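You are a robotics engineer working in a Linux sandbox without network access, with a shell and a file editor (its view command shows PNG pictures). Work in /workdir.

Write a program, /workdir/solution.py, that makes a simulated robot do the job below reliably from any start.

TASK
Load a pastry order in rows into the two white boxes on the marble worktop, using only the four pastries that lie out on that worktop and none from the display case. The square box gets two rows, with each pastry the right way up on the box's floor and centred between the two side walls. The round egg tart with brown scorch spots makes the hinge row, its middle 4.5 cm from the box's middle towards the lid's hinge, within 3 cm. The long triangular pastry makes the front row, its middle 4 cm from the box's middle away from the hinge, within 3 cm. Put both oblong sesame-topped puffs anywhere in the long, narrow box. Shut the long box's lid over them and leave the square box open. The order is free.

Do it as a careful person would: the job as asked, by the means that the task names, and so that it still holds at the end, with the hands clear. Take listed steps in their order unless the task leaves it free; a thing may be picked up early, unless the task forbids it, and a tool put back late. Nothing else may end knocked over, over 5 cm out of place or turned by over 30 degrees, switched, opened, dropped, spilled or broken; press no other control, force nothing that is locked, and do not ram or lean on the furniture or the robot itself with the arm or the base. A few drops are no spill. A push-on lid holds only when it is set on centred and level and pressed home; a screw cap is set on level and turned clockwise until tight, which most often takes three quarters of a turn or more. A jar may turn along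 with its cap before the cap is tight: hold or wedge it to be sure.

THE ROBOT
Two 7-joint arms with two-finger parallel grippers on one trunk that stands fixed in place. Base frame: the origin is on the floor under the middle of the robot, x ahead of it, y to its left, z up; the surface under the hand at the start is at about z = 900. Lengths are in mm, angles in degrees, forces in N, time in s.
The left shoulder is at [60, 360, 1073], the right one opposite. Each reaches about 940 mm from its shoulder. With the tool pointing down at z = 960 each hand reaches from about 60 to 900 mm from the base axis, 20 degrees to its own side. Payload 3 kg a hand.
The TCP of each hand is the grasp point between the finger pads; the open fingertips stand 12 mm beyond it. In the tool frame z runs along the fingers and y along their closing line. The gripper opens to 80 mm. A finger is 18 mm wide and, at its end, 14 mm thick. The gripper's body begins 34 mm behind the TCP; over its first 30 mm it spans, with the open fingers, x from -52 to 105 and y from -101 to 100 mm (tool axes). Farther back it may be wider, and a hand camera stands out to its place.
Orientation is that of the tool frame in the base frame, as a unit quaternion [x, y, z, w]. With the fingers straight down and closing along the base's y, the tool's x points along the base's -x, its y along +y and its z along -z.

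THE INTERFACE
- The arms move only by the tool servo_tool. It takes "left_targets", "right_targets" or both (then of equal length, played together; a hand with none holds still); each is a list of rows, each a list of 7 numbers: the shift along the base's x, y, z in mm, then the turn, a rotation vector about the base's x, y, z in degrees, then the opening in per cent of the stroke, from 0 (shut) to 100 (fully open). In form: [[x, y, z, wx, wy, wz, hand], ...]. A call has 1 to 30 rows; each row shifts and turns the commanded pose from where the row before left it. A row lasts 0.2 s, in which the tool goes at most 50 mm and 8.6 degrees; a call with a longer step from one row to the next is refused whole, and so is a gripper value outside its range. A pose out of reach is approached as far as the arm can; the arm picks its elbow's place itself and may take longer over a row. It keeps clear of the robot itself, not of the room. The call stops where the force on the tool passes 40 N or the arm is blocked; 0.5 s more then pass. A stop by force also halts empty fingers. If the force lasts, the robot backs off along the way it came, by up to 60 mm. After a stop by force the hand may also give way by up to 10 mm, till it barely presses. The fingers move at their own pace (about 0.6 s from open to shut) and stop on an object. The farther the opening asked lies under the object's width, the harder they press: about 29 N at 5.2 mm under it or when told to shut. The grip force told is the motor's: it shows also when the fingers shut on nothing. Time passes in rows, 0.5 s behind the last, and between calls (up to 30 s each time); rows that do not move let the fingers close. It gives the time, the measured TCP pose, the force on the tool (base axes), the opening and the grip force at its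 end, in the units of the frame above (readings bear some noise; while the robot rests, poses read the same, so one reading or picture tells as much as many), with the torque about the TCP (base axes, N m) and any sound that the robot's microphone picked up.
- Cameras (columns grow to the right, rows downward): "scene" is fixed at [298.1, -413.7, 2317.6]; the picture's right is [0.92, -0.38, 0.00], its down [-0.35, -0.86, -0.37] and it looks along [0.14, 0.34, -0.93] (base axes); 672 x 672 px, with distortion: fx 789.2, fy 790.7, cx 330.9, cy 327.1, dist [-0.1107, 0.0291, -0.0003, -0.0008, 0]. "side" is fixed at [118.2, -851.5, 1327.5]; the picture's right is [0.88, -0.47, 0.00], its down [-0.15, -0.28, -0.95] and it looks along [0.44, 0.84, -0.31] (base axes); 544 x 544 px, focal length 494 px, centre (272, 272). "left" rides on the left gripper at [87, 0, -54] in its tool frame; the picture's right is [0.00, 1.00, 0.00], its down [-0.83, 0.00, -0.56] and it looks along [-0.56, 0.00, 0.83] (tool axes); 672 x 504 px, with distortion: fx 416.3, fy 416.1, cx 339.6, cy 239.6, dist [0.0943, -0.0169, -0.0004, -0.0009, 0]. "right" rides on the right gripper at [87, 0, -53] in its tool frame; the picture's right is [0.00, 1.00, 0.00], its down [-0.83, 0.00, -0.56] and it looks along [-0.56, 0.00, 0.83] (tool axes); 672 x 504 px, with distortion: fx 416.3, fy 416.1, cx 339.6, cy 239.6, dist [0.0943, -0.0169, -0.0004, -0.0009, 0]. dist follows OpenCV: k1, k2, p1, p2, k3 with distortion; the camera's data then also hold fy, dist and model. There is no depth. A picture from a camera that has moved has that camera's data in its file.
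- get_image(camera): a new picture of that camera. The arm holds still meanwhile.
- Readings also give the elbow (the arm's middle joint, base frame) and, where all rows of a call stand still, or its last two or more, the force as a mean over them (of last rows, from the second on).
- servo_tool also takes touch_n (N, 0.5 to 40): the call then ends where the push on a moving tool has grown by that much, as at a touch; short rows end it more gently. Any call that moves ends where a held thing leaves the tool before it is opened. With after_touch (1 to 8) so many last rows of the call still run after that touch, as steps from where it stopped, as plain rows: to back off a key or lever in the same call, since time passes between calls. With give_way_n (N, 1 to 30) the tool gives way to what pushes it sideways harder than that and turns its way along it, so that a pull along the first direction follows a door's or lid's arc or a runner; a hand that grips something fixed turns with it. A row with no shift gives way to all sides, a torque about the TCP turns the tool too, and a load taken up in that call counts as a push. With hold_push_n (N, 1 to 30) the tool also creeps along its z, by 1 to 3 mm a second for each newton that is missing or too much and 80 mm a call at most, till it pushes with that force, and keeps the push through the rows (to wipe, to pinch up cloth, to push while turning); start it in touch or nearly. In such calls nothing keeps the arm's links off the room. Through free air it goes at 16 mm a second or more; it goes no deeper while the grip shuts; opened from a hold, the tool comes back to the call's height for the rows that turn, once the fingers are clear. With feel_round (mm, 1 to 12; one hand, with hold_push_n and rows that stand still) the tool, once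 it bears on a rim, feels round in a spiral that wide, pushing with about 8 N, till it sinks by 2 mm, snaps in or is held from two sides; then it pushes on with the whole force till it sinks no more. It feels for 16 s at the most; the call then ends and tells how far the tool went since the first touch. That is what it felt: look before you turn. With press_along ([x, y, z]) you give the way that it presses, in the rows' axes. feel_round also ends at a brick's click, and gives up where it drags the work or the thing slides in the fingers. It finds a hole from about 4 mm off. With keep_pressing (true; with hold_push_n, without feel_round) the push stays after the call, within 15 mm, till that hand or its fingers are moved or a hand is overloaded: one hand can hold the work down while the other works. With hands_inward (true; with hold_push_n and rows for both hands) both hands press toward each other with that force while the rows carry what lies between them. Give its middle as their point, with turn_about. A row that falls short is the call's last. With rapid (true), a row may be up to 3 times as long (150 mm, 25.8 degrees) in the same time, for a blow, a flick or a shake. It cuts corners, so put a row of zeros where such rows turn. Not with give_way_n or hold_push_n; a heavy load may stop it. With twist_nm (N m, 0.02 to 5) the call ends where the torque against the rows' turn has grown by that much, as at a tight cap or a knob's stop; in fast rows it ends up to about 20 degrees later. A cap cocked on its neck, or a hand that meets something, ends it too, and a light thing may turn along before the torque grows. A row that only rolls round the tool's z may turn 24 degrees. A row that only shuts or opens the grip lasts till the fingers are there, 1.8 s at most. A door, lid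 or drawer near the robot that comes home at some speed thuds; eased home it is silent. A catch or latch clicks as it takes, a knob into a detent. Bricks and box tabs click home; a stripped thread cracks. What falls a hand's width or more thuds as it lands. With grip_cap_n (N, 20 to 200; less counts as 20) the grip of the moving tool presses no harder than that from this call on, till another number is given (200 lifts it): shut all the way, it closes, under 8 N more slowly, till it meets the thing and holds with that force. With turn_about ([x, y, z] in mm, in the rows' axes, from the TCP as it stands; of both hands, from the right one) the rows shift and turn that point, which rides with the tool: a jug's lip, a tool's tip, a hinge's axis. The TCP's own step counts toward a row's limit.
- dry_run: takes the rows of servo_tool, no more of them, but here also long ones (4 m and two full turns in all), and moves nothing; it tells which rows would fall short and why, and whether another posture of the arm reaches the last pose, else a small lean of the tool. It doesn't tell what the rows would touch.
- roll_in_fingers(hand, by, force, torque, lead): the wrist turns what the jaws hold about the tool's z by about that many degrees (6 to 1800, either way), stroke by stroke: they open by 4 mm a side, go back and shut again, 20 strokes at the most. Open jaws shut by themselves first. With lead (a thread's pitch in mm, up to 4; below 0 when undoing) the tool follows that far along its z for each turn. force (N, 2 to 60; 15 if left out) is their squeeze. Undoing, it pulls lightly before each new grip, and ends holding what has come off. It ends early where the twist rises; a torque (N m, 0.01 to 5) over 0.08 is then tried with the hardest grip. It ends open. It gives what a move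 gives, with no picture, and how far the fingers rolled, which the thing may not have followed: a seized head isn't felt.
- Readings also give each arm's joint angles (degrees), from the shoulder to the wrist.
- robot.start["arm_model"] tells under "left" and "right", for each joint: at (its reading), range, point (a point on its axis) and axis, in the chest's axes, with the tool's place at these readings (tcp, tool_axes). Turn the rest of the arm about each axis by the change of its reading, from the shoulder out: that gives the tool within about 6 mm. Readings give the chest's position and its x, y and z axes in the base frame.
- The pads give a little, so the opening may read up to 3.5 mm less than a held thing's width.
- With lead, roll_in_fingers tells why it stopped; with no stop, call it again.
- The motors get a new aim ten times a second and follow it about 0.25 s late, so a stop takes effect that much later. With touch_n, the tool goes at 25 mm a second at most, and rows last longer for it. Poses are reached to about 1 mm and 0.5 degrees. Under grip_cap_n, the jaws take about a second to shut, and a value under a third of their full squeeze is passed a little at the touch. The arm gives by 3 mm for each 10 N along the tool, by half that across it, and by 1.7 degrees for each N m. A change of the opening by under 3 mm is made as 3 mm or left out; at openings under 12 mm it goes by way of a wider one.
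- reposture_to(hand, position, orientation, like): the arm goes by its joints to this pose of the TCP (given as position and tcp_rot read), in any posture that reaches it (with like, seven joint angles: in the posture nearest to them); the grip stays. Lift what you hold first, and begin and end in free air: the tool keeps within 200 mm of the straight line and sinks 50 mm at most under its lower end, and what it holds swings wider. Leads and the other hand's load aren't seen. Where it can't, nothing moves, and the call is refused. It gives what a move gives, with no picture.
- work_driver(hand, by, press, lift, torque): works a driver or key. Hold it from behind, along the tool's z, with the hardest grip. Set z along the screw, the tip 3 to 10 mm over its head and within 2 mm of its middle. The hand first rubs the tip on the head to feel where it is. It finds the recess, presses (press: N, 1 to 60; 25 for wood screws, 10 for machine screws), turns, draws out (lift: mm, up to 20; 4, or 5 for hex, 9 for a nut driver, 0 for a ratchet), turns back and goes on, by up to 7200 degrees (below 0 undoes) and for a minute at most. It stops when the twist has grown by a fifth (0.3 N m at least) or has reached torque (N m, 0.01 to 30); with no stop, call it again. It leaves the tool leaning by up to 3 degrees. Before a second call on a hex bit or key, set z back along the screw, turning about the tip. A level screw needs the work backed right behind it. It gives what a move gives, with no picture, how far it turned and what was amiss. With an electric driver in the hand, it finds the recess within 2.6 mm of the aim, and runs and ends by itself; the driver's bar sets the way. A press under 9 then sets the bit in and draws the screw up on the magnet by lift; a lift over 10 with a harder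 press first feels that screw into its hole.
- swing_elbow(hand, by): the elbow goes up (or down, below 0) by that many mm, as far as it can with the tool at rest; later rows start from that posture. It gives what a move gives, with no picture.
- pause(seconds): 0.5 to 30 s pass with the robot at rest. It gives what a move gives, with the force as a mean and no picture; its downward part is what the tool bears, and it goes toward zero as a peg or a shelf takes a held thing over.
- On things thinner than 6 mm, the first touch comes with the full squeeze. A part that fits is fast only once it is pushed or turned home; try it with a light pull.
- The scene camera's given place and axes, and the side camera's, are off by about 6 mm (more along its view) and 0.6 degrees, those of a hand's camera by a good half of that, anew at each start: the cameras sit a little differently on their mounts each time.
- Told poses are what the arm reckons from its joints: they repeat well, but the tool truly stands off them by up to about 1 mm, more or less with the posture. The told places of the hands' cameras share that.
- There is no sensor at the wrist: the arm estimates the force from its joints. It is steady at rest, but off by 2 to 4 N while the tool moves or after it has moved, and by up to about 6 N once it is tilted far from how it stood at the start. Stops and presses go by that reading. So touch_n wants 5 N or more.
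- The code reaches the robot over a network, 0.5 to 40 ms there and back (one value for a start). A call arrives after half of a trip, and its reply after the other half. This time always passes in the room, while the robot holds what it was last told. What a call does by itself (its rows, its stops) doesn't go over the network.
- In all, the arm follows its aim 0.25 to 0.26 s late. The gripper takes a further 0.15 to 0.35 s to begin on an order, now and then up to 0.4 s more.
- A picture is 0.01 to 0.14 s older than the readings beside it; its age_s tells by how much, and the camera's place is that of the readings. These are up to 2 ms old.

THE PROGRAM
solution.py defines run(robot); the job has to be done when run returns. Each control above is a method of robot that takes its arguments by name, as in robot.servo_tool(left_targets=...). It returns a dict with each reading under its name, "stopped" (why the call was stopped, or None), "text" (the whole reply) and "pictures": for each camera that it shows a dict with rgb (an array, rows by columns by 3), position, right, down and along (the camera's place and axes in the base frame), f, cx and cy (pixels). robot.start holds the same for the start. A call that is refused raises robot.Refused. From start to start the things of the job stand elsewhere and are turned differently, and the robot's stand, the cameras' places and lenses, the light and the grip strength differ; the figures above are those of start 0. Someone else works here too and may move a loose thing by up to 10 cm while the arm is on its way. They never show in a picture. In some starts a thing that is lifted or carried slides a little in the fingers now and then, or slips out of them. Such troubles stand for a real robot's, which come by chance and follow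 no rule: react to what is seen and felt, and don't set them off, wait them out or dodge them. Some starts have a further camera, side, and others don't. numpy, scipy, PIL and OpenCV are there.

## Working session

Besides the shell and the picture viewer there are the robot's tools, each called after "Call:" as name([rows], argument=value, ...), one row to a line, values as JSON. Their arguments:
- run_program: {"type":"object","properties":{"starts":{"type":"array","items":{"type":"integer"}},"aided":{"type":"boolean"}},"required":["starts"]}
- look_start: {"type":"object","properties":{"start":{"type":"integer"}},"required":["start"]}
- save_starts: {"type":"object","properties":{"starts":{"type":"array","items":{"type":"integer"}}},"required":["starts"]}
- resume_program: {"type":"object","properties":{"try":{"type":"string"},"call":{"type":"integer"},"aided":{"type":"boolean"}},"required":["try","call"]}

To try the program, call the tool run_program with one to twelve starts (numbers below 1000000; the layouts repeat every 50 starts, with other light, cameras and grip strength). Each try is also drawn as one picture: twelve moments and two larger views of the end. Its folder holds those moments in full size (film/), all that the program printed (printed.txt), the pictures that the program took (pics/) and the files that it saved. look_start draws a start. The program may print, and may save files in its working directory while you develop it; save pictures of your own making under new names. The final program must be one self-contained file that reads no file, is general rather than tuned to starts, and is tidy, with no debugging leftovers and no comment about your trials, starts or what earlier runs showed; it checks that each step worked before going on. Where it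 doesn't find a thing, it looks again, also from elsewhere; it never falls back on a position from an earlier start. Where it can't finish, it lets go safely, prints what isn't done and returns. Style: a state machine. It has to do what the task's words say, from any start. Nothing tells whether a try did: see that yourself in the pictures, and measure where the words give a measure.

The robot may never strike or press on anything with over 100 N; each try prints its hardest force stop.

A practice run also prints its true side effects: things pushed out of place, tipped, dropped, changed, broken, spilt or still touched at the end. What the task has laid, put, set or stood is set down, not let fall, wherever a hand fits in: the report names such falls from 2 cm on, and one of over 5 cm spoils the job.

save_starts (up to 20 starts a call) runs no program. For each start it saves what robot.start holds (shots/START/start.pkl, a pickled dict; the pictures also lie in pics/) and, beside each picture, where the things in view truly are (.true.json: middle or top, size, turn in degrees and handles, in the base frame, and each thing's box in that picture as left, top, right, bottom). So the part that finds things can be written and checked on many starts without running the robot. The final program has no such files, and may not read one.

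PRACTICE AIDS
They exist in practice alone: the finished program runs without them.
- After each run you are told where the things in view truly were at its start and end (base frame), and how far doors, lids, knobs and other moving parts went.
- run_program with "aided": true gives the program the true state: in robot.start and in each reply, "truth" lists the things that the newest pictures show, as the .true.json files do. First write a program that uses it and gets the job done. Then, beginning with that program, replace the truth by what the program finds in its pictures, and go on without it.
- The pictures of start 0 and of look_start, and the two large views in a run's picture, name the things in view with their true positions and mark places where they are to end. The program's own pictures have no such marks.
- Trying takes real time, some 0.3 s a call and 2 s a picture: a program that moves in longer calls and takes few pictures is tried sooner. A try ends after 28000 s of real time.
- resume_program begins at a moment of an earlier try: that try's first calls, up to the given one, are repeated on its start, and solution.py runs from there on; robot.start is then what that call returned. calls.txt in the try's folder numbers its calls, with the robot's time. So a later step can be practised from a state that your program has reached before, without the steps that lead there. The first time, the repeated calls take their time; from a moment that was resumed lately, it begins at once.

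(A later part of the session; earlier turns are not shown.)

```bash
cd /workdir && wc -l src/*.py && cat src/a_base.py src/b_view.py
```

```text
  114 src/a_base.py
  187 src/b_view.py
  156 src/c_box.py
  151 src/d_pastry.py
  260 src/e_arm.py
  449 src/f_plan.py
  460 src/g_job.py
 1777 total
"""Load a pastry order into two boxes and shut the long one.

Lengths are in mm, angles in degrees, forces in N; places are in the robot's base frame.
"""
import itertools
import math
from collections import Counter
from contextlib import suppress
from dataclasses import dataclass
from enum import Enum, auto
from functools import cache, cached_property

import cv2
import numpy as np
from scipy.sparse.csgraph import dijkstra
from scipy.spatial import KDTree
from scipy.spatial.transform import Rotation

HANDS = ("left", "right")
TABLE, FLOOR = 900.0, 4.0
UP = np.array([0.0, 0.0, 1.0])


class Trouble(Exception):
    """A step did not work out."""


# ---------------------------------------------------------------- geometry

def heading(yaw):
    return np.array([math.cos(math.radians(yaw)), math.sin(math.radians(yaw)), 0.0])


def bearing(vector):
    return math.degrees(math.atan2(vector[1], vector[0]))


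def wrap(angle, period=360.0):
    return (angle + period / 2) % period - period / 2


def norm(vectors):
    return np.linalg.norm(vectors, axis=-1)


def spin(axis, angles):
    """Rotation matrices about a unit axis, one for each angle."""
    x, y, z = axis
    k = np.array([[0, -z, y], [z, 0, -x], [-y, x, 0]], float)
    a = np.radians(angles)[..., None, None]
    return np.eye(3) + np.sin(a) * k + (1 - np.cos(a)) * (k @ k)


def placed(points, places):
    """Points of a thing that stands on the worktop, for each of its places (x, y, yaw)."""
    places = np.asarray(places, float)
    origin = places[..., None, :3] * [1, 1, 0] + TABLE * UP
    return points @ spin(UP, -places[..., 2]) + origin


def level_grid(low, high, pitch, z):
    """Rows of points between two corners, at a height over the worktop."""
    xs, ys = np.meshgrid(np.arange(low[0], high[0], pitch), np.arange(low[1], high[1], pitch))
    return np.dstack([xs, ys, np.full(xs.shape, TABLE + z)])


def dotted(corners, spacing):
    """Evenly spaced points along a polyline, and its direction at each of them."""
    points, directions = [], []
    corners = np.asarray(corners, float)
    for a, b in zip(corners, corners[1:]):
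        count = max(1, round(norm(b - a) / spacing))
        points += [a + (b - a) * (i + 0.5) / count for i in range(count)]
        directions += [(b - a) / norm(b - a)] * count
    return np.array(points), np.array(directions)


def best_of(score, rows):
    """The parameter row that a score rates highest."""
    return rows[np.concatenate([score(rows[i:i + 400]) for i in range(0, len(rows), 400)]).argmax()]


def climb(score, start, steps, levels):
    """Local maximum of a score that rates many parameter rows at once, by ever finer steps."""
    best, steps = np.array(start, float), np.array(steps, float)
    moves = np.array(list(itertools.product((0, -1, 1), repeat=len(best))))
    for _ in range(levels):
        for _ in range(12):
            values = score(best + moves * steps)
            winner = int(values.argmax())
            best = best + moves[winner] * steps
            if winner == 0:
                break
        steps /= 2
    return best, float(values[winner])


def cheapest_path(costs, passable):
    """The nodes of the cheapest path from node 0 to node 1, if any. Legs are tested only as they are needed."""
    passable = cache(passable)
    for _ in range(1200):
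        totals, after = dijkstra(costs, indices=1, return_predecessors=True)
        if totals[0] == np.inf:
            break
        path = [0]
        while path[-1] != 1:
            path.append(after[path[-1]])
        blocked = next((leg for leg in sorted(zip(path, path[1:]), key=min) if not passable(*leg)), None)
        if not blocked:
            return path
        costs[blocked] = costs[blocked[::-1]] = np.inf
    return []


# ---------------------------------------------------------------- pictures

# Outline of one dark finger pad as the hand's camera sees it (tool frame, jaws fully open).
PAD = np.array([(9, -49.8, 8.7), (9, -39.0, 8.3), (0, -39.5, 9.4), (-4, -39.4, 8.2),
                (-9, -40.7, 5.3), (-6, -39.5, -1.8), (-9, -40.8, -6.5), (-9, -49.3, -6.7),
                (9, -49.0, -7.0), (9, -50.1, -6.7), (9, -49.8, 8.7)])


def sample(image, pixels):
    """Bilinear readings of an image; zero outside it."""
    flat = pixels.reshape(-1, 2)
    grid = np.zeros((-(-len(flat) // 512) * 512, 2), np.float32)
    grid[:len(flat)] = flat
    values = cv2.remap(image, grid.reshape(-1, 512, 2), None, cv2.INTER_LINEAR)
    return values.reshape(len(grid), -1)[:len(flat)].reshape(pixels.shape[:-1] + image.shape[2:])


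def soften(image, blur):
    return cv2.GaussianBlur(image, (0, 0), blur)


def disc(radius):
    return cv2.getStructuringElement(cv2.MORPH_ELLIPSE, (2 * radius + 1,) * 2)


def outlines(mask):
    return cv2.findContours(mask, cv2.RETR_EXTERNAL, cv2.CHAIN_APPROX_NONE)[0]


class View:
    """A picture from a hand's camera, with the pose and opening that the hand had.

    The mount tells how the camera sits off its told place: a shift, then a small turn about the TCP.
    """

    def __init__(self, picture, tcp, axes, gap, mount):
        self.rgb = picture["rgb"]
        self.tcp, self.axes, self.gap, self.mount = tcp, axes, gap, mount
        self.told_eye = np.array(picture["position"], float)
        self.told_frame = np.array([picture["right"], picture["down"], picture["along"]], float)
        self.focal = np.array([picture["f"], picture.get("fy", picture["f"])], float)
        self.centre = np.array([picture["cx"], picture["cy"]], float)
        self.dist = np.array(picture.get("dist", [0] * 5), float)
        self.shade = np.log(self.rgb.astype(np.float32).mean(2) + 12)
        self.slopes = {}

    @property
    def eye(self):
        shift, turn = self.mount @ self.axes.T
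        return self.told_eye + shift + np.cross(turn, self.told_eye - self.tcp)

    @property
    def frame(self):
        return self.told_frame + np.cross(self.axes @ self.mount[1], self.told_frame)

    def pixel(self, points):
        x, y, depth = np.moveaxis((points - self.eye) @ self.frame.T, -1, 0)
        depth = np.maximum(depth, 1e-3)
        x, y = x / depth, y / depth
        k1, k2, p1, p2, k3 = self.dist
        r = np.minimum(x * x + y * y, 2.0)
        gain = 1 + r * (k1 + r * (k2 + r * k3)) + np.clip(2 * (p1 * y + p2 * x), -0.1, 0.1)
        return np.stack([x * gain + p2 * r, y * gain + p1 * r], -1) * self.focal + self.centre

    def rays(self, pixels):
        flat = (np.asarray(pixels, float).reshape(-1, 1, 2) - self.centre) / self.focal
        return cv2.undistortPoints(flat, np.eye(3), self.dist)[:, 0] @ self.frame[:2] + self.frame[2]

    def ground(self, pixels, z):
        """Where the pixels' rays meet the level z."""
        rays = self.rays(pixels)
        return self.eye + rays * ((z - self.eye[2]) / np.minimum(rays[:, 2], -1e-3))[:, None]

    @cached_property
    def free(self):
        """Mask of the pixels that show the room: neither a finger nor the picture's border."""
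        free = np.zeros(self.shade.shape, np.uint8)
        free[3:-3, 3:-3] = 1
        for side, slab in itertools.product((-1, 1), (((-1, 16, 11), (-1, 16, -9)), ((3, 16, -6), (16, 28, -26)))):
            corners = [(x, side * (self.gap / 2 + y), z) for *ys, z in slab for y in ys for x in (-11, 11)]
            outline = self.pixel(np.array(corners) @ self.axes.T + self.tcp)
            cv2.fillConvexPoly(free, cv2.convexHull(outline.astype(np.int32)), 0)
        return free

    @cached_property
    def tint(self):
        """Log red, green and blue, each relative to the grey of the worktop."""
        log = np.log(soften(self.rgb.astype(np.float32), 0.8) + 12)
        grey = (np.ptp(log, axis=2) < 0.45) & (self.free > 0)
        return np.moveaxis(log - (np.median(log[grey], axis=0) if grey.any() else np.median(log)), -1, 0)

    @cached_property
    def red(self):
        red, green, blue = self.tint
        return ((red - green > 0.45) & (green - blue < 0.22 * (red - blue))).astype(np.uint8)

    @cached_property
    def dark(self):
        """Mask of the larger dark or brown things."""
        red, green, blue = self.tint
        mask = (((green < -1.0) | (red - blue > 0.45)) & (self.baked == 0)).astype(np.uint8)
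        return cv2.morphologyEx(cv2.morphologyEx(mask, cv2.MORPH_OPEN, disc(3)), cv2.MORPH_CLOSE, disc(20))

    @cached_property
    def pale(self):
        """Mask of where white card may be: well away from all that is dark or red."""
        return 1 - cv2.dilate(self.dark | self.red, disc(4))

    @cached_property
    def baked(self):
        """Mask of pastry: golden patches, grown into their paler and browner rims but not into warm shadows."""
        red, green, blue = self.tint
        warmth, rim = red - blue, int(np.clip(7000 / max(self.eye[2] - TABLE, 1), 12, 70))
        plain = np.float32(warmth < 0.75)
        glow = cv2.blur(warmth * plain, (2 * rim,) * 2) / (cv2.blur(plain, (2 * rim,) * 2) + 0.02)
        warm = (warmth > 0.35 + np.clip(np.minimum(2 * glow - 0.1, 0.1 - 0.8 * red), 0, 0.45)) & (self.red == 0) & self.free
        mask = (green - blue > 0.7) & (green > -1.0) & warm
        mask = cv2.morphologyEx(cv2.morphologyEx(mask, cv2.MORPH_CLOSE, disc(3)), cv2.MORPH_OPEN, disc(3))
        for _ in range(rim):
            mask |= cv2.dilate(mask, disc(1)) & warm
        mask = cv2.morphologyEx(mask, cv2.MORPH_CLOSE, disc(2))
        return cv2.drawContours(mask, outlines(mask), -1, 1, -1)

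    def shows(self, mask, points):
        return sample(mask, np.round(self.pixel(points))) > 0

    def detail(self, blur):
        """The pastry's outline and the pattern on it at this scale, less its shading."""
        red, _, blue = self.tint
        mask = cv2.morphologyEx(soften(np.clip((red - blue - 0.25) / 0.35, 0, 1), 1.5), cv2.MORPH_CLOSE, np.ones((25, 25)))
        fine, broad = (soften(self.shade * mask, b) / (soften(mask, b) + 1e-4) for b in (blur, 3 * blur))
        return np.tanh((fine - broad) / 0.08) * mask + 1.7 * blur * (soften(mask, blur) - soften(mask, 3 * blur))

    def slope(self, blur):
        """Gradient of the log brightness, scaled so that a step reads as its height."""
        if blur not in self.slopes:
            soft = soften(self.shade, blur)
            self.slopes[blur] = np.dstack(np.gradient(soft)[::-1]) * np.float32(2.5 * math.hypot(blur, 1))
        return self.slopes[blur]

    def edge(self, points, directions, blur):
        """The points' pixels, and the step in brightness across and along their lines."""
        pixels = self.pixel(points)
        way = self.pixel(points + directions * 0.2) - pixels
        way /= norm(way)[..., None] + 1e-9
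        slope = sample(self.slope(blur), pixels)
        return pixels, slope[..., 0] * way[..., 1] - slope[..., 1] * way[..., 0], (slope * way).sum(-1)


def camera_shift(views):
    """How far the camera sits off its told place, from where the finger pads appear."""
    def score(shifts, blur):
        total = 0
        for view in views:
            points, ways = dotted(PAD + [0, 40 - view.gap / 2, 0], blur)
            points = np.vstack([points, points * [1, -1, 1]]) - shifts[:, None]
            ways = np.vstack([ways, ways * [-1, 1, -1]])
            _, across, _ = view.edge(points @ view.axes.T + view.tcp, ways @ view.axes.T, blur)
            total = total + np.tanh(across / 1.2).mean(1) / len(views)
        return total

    grid = np.array(list(itertools.product(np.arange(-14, 14.1, 2), repeat=3)))
    start, _ = climb(lambda s: score(s, 4.0), best_of(lambda s: score(s, 4.0), grid), [1] * 3, 2)
    return climb(lambda s: score(s, 1.0), start, [0.5] * 3, 4)[0]


def camera_turn(views):
    """The camera's turn on its mount, in radians, with which the views agree on the marble's veins."""
    spots = np.array([view.ground(view.centre, TABLE)[0] for view in views])
    grid = level_grid(spots.min(0) - 350, spots.max(0) + 350, 5, 0).reshape(-1, 3)
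    masks = [view.shows(cv2.erode(view.free, disc(12)), grid) & (norm(grid - view.eye) < 900) for view in views]

    def score(turns, images):
        total, energy = np.zeros((len(turns), len(grid))), 1e-6
        for view, seen, image in zip(views, masks, images):
            veins = sample(image, view.pixel(grid[seen] - np.cross((turns @ view.axes.T)[:, None], grid[seen] - view.tcp)))
            total[:, seen] += veins
            energy = energy + (veins ** 2).sum(1)
        return (total ** 2).sum(1) / energy

    turn = np.zeros(3)
    for blur in (4.0, 1.5):
        images = [np.tanh((soften(view.shade, blur) - soften(view.shade, 3 * blur)) / 0.02) for view in views]
        turn, _ = climb(lambda turns: score(turns, images), turn, [blur / 1150] * 3, 2)
    return turn
```

```bash
cd /workdir && cat src/c_box.py
```

```text
# ---------------------------------------------------------------- boxes

class Box:
    """A card box with a hinged lid. In its own frame x runs along the hinge and y towards it."""

    def __init__(self, name, length, depth, height, lid):
        self.name, self.lid = name, lid
        self.half_length, self.half_depth, self.height = length / 2, depth / 2, height
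        self.hinge = np.array([0, depth / 2, height + 1.0])
        self.place = None

    def at(self, x, y, z=0.0):
        return placed(np.array([[x, y, z]], float), self.place)[0]

    def forward(self, distance):
        """The place that lies so far from the box's own towards its front."""
        return np.r_[self.at(0, -distance)[:2], self.place[2]]

    def local(self, points, place=None):
        x, y, yaw = self.place if place is None else place
        return (points - np.array([x, y, TABLE])) @ spin(UP, yaw)

    def panels(self, lid):
        """The four walls, the lid and its tuck flap, each as a corner and two sides."""
        x, y = np.array([self.half_length, 0, 0]), np.array([0, self.half_depth, 0])
        feet = [-x - y, x - y, x + y, y - x, -x - y]
        walls = [(a, b - a, UP * self.height) for a, b in zip(feet, feet[1:])]
        out, inward = np.array([[0, -1, 0], [0, 0, -1]]) @ spin((1, 0, 0), lid)
        wide, narrow, depth = x + [4, 0, 0], x - [5, 0, 0], 2 * self.half_depth
        return walls + [(self.hinge - wide, 2 * wide, out * (depth + 4.5)),
                        (self.hinge - narrow + out * (depth - 3), 2 * narrow, inward * 20)]

    def skin(self, panels):
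        """Points all over the panels, closer together along their edges."""
        points = []
        for corner, a, b in panels:
            points += [dotted([corner, corner + b, corner + a + b, corner + a], 6)[0], corner + b, corner + a + b]
            points += list(dotted([corner, corner + a], 12)[0][:, None] + dotted([0 * b, b], 12)[0])
        return placed(np.vstack(points), self.place)

    def covers(self, points, margin):
        """Which of the points lie over the box's floor, widened by a margin."""
        return (abs(self.local(points)[..., :2]) < np.add([self.half_length, self.half_depth], margin)).all(-1)

    def hides(self, points, eye, place=None, lid=None):
        """Which of the points the box hides from the eye."""
        points, eye = self.local(points, place), self.local(eye, place)
        rays, hidden = eye - points, np.zeros(len(points), bool)
        for corner, a, b in self.panels(self.lid if lid is None else lid):
            normal = np.cross(a, b)
            t = (corner - points) @ normal / (rays @ normal + 1e-9)
            hit = points + rays * t[:, None] - corner
            inside = (abs(hit @ a / (a @ a) - 0.5) < 0.5) & (abs(hit @ b / (b @ b) - 0.5) < 0.5)
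            hidden |= inside & (t * norm(rays) > 3) & (t < 1)
        return hidden

    def wire(self, lid, spacing):
        """Points on the box's edges, their directions, and how surely each shows in a picture."""
        lines = []
        for i, (o, a, b) in enumerate(self.panels(lid)):
            lines += [([o, o + b, o + a + b, o + a], 1.0)] if i > 3 else [([o + b, o + a + b], 1.0), ([o + a, o, o + b], 0.3)]
        parts = [(*dotted(line, spacing), weight) for line, weight in lines]
        return (np.vstack([p for p, _, _ in parts]), np.vstack([d for _, d, _ in parts]),
                np.concatenate([[w] * len(p) for p, _, w in parts]))

    def rater(self, views, place, lid, blur, others):
        """A function that tells, from 0 to 1, how well places near this one match the views."""
        points, ways, weights = self.wire(lid, 5 + 2 * blur)
        world = placed(points, place)
        masks, count = [], 0.04 * len(views) * weights.sum()
        for view in views:
            seen = view.shows(view.free, world) & ~view.shows(view.baked, world)
            for hidden in [self.hides(world, view.eye, place, lid)] + [o.hides(world, view.eye) for o in others]:
                seen &= ~hidden
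            count += weights[seen].sum()
            masks.append(seen & view.shows(view.pale, world))

        def rate(places):
            total = np.zeros(len(places))
            for view, seen in zip(views, masks):
                if seen.any():
                    _, across, along = view.edge(placed(points[seen], places), ways[seen] @ spin(UP, -places[:, 2]), blur)
                    total += edge_worth(across, along) @ weights[seen]
            return total / count
        return rate

    def fit(self, views, near, others=(), blurs=(4.0, 2.0, 0.8), pull=0.0):
        """The best matching place near a given one, which may pull on it, and its rating."""
        place = near
        for blur in blurs:
            rate = self.rater(views, place, self.lid, blur, others)
            place, rating = climb(lambda places: rate(places) - pull * norm((places - near) * [1, 1, 2]) ** 2,
                                  place, np.array([0.8, 0.8, 0.4]) * blur, 3)
        return place, rating

    def raised_lid(self, views, others):
        """The angle at which the edges of the open lid match the views best."""
        return max(range(60, 118, 2), key=lambda lid: self.rater(views, self.place, lid, 2.0, others)(self.place[None])[0])

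    def lowered_lid(self, views):
        """The angle at which the views agree on the lid's print, or None if they do not show it."""
        prints = []
        for view in views:
            red, _, blue = view.tint
            prints.append((soften(red - blue, 6) - soften(red - blue, 18)) * view.free)
        shares = np.array(list(itertools.product(np.linspace(0.03, 0.97, 50), repeat=2)))
        matches = []
        for angle in range(-6, 70):
            corner, *sides = self.panels(angle)[4]
            points = placed(corner + shares @ sides, self.place)
            seen = [sample(image, view.pixel(points)) for image, view in zip(prints, views)]
            matches.append((np.mean([a @ b / (norm(a) * norm(b) + 1) for a, b in itertools.combinations(seen, 2)]), angle))
        match, angle = max(matches)
        return max(angle, 0) if match > 0.4 else None

    def search(self, views, low, high, others=(), pitch=3.0):
        """The best matching place between two corners of the worktop, and its rating."""
        rim = level_grid(low, high, pitch, self.height)
        slopes = [np.array(view.edge(rim, heading(0), 1.5)[1:], np.float32) for view in views]
        crosses = [np.array(view.edge(rim, heading(90), 1.5)[1:], np.float32) for view in views]
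        seen = [view.shows(view.free & view.pale, rim) for view in views]
        count = np.sum([view.shows(view.free, rim) for view in views], axis=0, dtype=np.float32) + 0.7

        def lines(yaw, half_length, half_apart):
            cos, sin, _ = heading(yaw).astype(np.float32)
            worth = sum(edge_worth(*(a * cos + b * sin)) * s for a, b, s in zip(slopes, crosses, seen)) / count
            size = math.ceil(math.hypot(half_length, half_apart) / pitch) + 2
            u, v = np.moveaxis((np.dstack(np.meshgrid(*[np.arange(-size, size + 1)] * 2)) * pitch) @ [[cos, -sin], [sin, cos]], -1, 0)
            kernel = np.float32((abs(u) < half_length) * np.exp(-((abs(v) - half_apart) / 3.5) ** 2))
            return [cv2.filter2D(worth, -1, kernel * half / kernel.sum()) for half in (v > 0, v < 0)]

        peaks = []
        for yaw in range(0, 180, 4):
            sides = lines(yaw, self.half_length, self.half_depth) + lines(yaw + 90, self.half_depth, self.half_length)
            match = np.sqrt(np.maximum(sides, 0)).sum(0)
            rows, columns = np.nonzero((match == cv2.dilate(match, np.ones((9, 9)))) & (match > 0.6 * match.max()))
            peaks += [(match[r, c], *rim[r, c, :2], yaw) for r, c in zip(rows, columns)]
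        starts = []
        for _, *place in sorted(peaks, reverse=True)[:300]:
            if len(starts) < 10 and all(math.dist(place[:2], s[:2]) > 12 or abs(wrap(place[2] - s[2], 180)) > 9 for s in starts):
                starts.append(place)
        fits = [self.fit(views, np.add(s, [0, 0, turn]), others, (2.0, 0.8)) for s in starts for turn in (0, 180)]
        return max(fits, key=lambda fit: fit[1], default=(None, 0.0))


def floor_at(place, boxes):
    """The level on which a thing at this place lies."""
    return TABLE + FLOOR * any(box.covers(np.r_[place[:2], TABLE], 0) for box in boxes)


def edge_worth(across, along):
    """From 0 to 1: how much a change in brightness looks like an edge along the expected line."""
    step = np.maximum(abs(across) - 1.5 * abs(along) - 0.01, 0)
    return step / (step + 0.08)
```

```bash
cd /workdir && cat src/d_pastry.py
```

```text
# ---------------------------------------------------------------- pastries

class Shape:
    """A kind of pastry: a rounded polygon from above, drawn in by some mm at each height."""

    SPAN, SCALE = 130, 3

    def __init__(self, name, corners, rounding, profile, symmetry):
        self.name, self.corners, self.rounding, self.symmetry = name, corners, rounding, symmetry
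        self.levels, self.insets = np.array(profile, float).T
        core = np.zeros((2 * self.SPAN * self.SCALE,) * 2, np.uint8)
        cv2.fillPoly(core, [np.round(np.add(corners, self.SPAN) * self.SCALE).astype(np.int32)], 1)
        inside, outside = (cv2.distanceTransform(m, cv2.DIST_L2, cv2.DIST_MASK_PRECISE) for m in (core, 1 - core))
        self.nearness = self.SPAN + rounding + (np.maximum(inside - 1, 0) - outside) / self.SCALE
        rim = outlines((self.nearness > self.SPAN).astype(np.uint8))[0]
        self.outline = rim[::3 * self.SCALE, 0] / self.SCALE - self.SPAN
        self.girth = norm(self.outline - np.roll(self.outline, 1, axis=0)).sum()
        self.size = np.array([*np.ptp(self.outline, axis=0), self.levels[-1]])
        self.skin = np.vstack([np.c_[ring, np.full(len(ring), z)] for z, inset in profile for ring in
                               [outlines((self.nearness > self.SPAN + inset).astype(np.uint8))[0][::7 * self.SCALE, 0]
                                / self.SCALE - self.SPAN]])

    @cached_property
    def upturned(self):
        """The shape of the same pastry when it lies on its top."""
        profile = np.c_[self.size[2] + 1 - self.levels, self.insets][::-1]
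        return Shape(self.name, np.multiply(self.corners, [-1, 1]), self.rounding, profile, self.symmetry)

    def beyond(self, points):
        """How far points (x, y) in the pastry's frame lie outside its outline."""
        return self.SPAN - sample(self.nearness, (points + self.SPAN) * self.SCALE)

    def distance(self, points):
        """Roughly how far points (x, y, z) in the pastry's frame lie outside it."""
        z, half = points[..., 2], self.size[2] / 2
        return np.maximum(self.beyond(points[..., :2]) + np.interp(z, self.levels, self.insets), abs(z - half) - half)

    def misses(self, eye, rays, origins, axes):
        """By how much each ray passes the pastry, for each of its poses; below 0 it goes through."""
        eyes, rays = (eye - origins)[:, None] @ axes, rays @ axes
        reach = (self.levels - eyes[..., 2:]) / np.minimum(rays[..., 2:], -1e-3)
        points = eyes[..., None, :2] + rays[..., None, :2] * reach[..., None]
        return (self.beyond(points) + self.insets).min(-1)


SESAME = Shape("sesame puff", [(-28, -7), (28, -7), (28, 7), (-28, 7)], 16.8,
               [(3, 1.8), (9, 0), (15, 0), (21, 0.4), (26, 3), (30, 7.5), (34, 13.5), (38, 20)], 180)
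TART = Shape("egg tart", [(0, 0)], 36.2, [(3, 13), (18, 4.5), (22, 0.5), (26, 0), (29, 2), (31, 4)], 15)
TRIANGLE = Shape("triangular pastry", [(-72, -31), (0, -33.5), (73, -31.5), (12, 19), (-2, 31.5), (-7, 32), (-19, 21)], 5.2,
                 [(3, 0.5), (8, 0), (13, 0), (18, 3), (23, 6), (28, 11), (32, 17), (36, 26)], 360)


class Silhouette:
    """The outline of a golden patch in a view, as rays, less the parts where something covers it."""

    def __init__(self, view, contour, boxes, level=TABLE + 18):
        pixels = contour[::max(1, len(contour) // 90), 0].astype(float)
        spots = view.ground(pixels, level)
        runs = (np.roll(spots, 2, axis=0) - np.roll(spots, -2, axis=0)) / 4
        clear = np.ones(len(pixels), bool)
        for step in ((4, 0), (-4, 0), (0, 4), (0, -4)):
            clear &= sample(view.free, pixels + step) > 0
            for box in boxes:
                clear &= ~box.hides(view.ground(pixels + step, level), view.eye)
        self.eye, self.spots, self.lengths = view.eye, spots, norm(runs[clear])
        self.rays = spots[clear] - view.eye
        # The far side is only the horizon of the pastry's top, so it tells less about its place.
        outward = spots[clear] - spots.mean(0)
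        slant = np.maximum((outward * self.rays).sum(1) / (norm(outward) * (view.eye[2] - level) + 1), 0)
        self.blur = 1.3 + 1.5 * norm(spots.mean(0) - view.eye) / view.focal[0] + 1.5 * np.minimum(slant, 3)
        normals = np.cross(runs[clear], UP)[:, :2]
        self.weight = normals.T / ((self.lengths + 0.01) * self.blur ** 4) @ normals + 1e-3 * np.eye(2)
        self.floor = floor_at(spots.mean(0), boxes)
        self.area = cv2.contourArea(spots[:, :2].astype(np.float32))

    def rate(self, shape, origins, axes, slack=1.0):
        """For each pose, the share of the shape's outline that this one follows."""
        miss, blur = shape.misses(self.eye, self.rays, origins, axes), self.blur * slack
        worth = 1.5 * np.exp(-(miss / blur) ** 2 / 2) - np.where(miss > 3 * blur, 0.15 * (miss < 30), 0.5)
        return worth @ self.lengths / shape.girth

    def fit(self, shape, near=None, within=np.inf):
        """The place (x, y, yaw) on the worktop at which the shape matches best, and its rating."""
        def rate(places, slack):
            return self.rate(shape, places * [1, 1, 0] + self.floor * UP, spin(UP, places[:, 2]), slack)

        low, high = self.spots.min(0), self.spots.max(0)
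        seeds = np.array(list(itertools.product(np.arange(low[0], high[0], 9), np.arange(low[1], high[1], 9),
                                                range(0, shape.symmetry, 15))))
        if near is not None:
            seeds = seeds[norm(seeds[:, :2] - near[:2]) < within]
        if len(seeds) == 0 or len(self.rays) < 10:
            return None, 0.0
        place, _ = climb(lambda p: rate(p, 2), best_of(lambda p: rate(p, 3), seeds), [3, 3, 5], 2)
        return climb(lambda p: rate(p, 1), place, [1, 1, 1.5], 4)


def silhouettes(view, boxes):
    found = [Silhouette(view, contour, boxes) for contour in outlines(view.baked) if len(contour) > 40]
    return [s for s in found if 700 < s.area < 25000 and np.ptp(s.spots, axis=0).max() < 320]


class Pastry:
    """A pastry of some shape; its form is that shape either way up."""

    def __init__(self, shape, place):
        self.shape = self.form = shape
        self.failures, self.oversize = Counter(), 0
        self.expect(place)

    def expect(self, place):
        self.place, self.weight = place, np.zeros((2, 2))

    def see(self, place, weight):
        """Take in a sighting; earlier ones still count if they agree with it."""
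        shift = (place - self.place)[:2]
        self.weight = weight + 0.7 * self.weight * (norm(shift) < 8)
        turn = 0 if self.shape is TART else wrap(place[2] - self.place[2], self.shape.symmetry)
        self.place = self.place + np.r_[np.linalg.solve(self.weight, weight @ shift), turn]

    @property
    def foot(self):
        return np.r_[self.place[:2], TABLE]

    @property
    def skin(self):
        return placed(self.form.skin, self.place)


def find_pastries(views, boxes, wanted):
    """The wanted pastries that the views agree on; views agree only on what lies on the worktop."""
    sightings = [(shape, *s.fit(shape), s.weight) for view in views for s in silhouettes(view, boxes)
                 for shape in dict.fromkeys(wanted)]
    sightings = sorted((s for s in sightings if s[2] > 0.3), key=lambda s: s[2])
    rated = []
    for shape, place, rating, _ in sightings:
        same = [(p, r, w) for s, p, r, w in sightings if s is shape and math.dist(p[:2], place[:2]) < 15]
        if rating > (0.5 if len(same) > 1 else 0.7):
            pastry = Pastry(shape, place)
            for other, _, weight in same:
                pastry.see(other, weight)
            rated.append((rating + sum(r ** 3 for _, r, _ in same), pastry))
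    found, wanted = [], list(wanted)
    for _, pastry in sorted(rated, key=lambda r: -r[0]):
        if pastry.shape in wanted and all(norm((p.skin - pastry.foot)[:, :2]).min() > 15
                                          and norm(p.foot - pastry.foot) > 35 for p in found):
            wanted.remove(pastry.shape)
            found.append(pastry)
    return found
```

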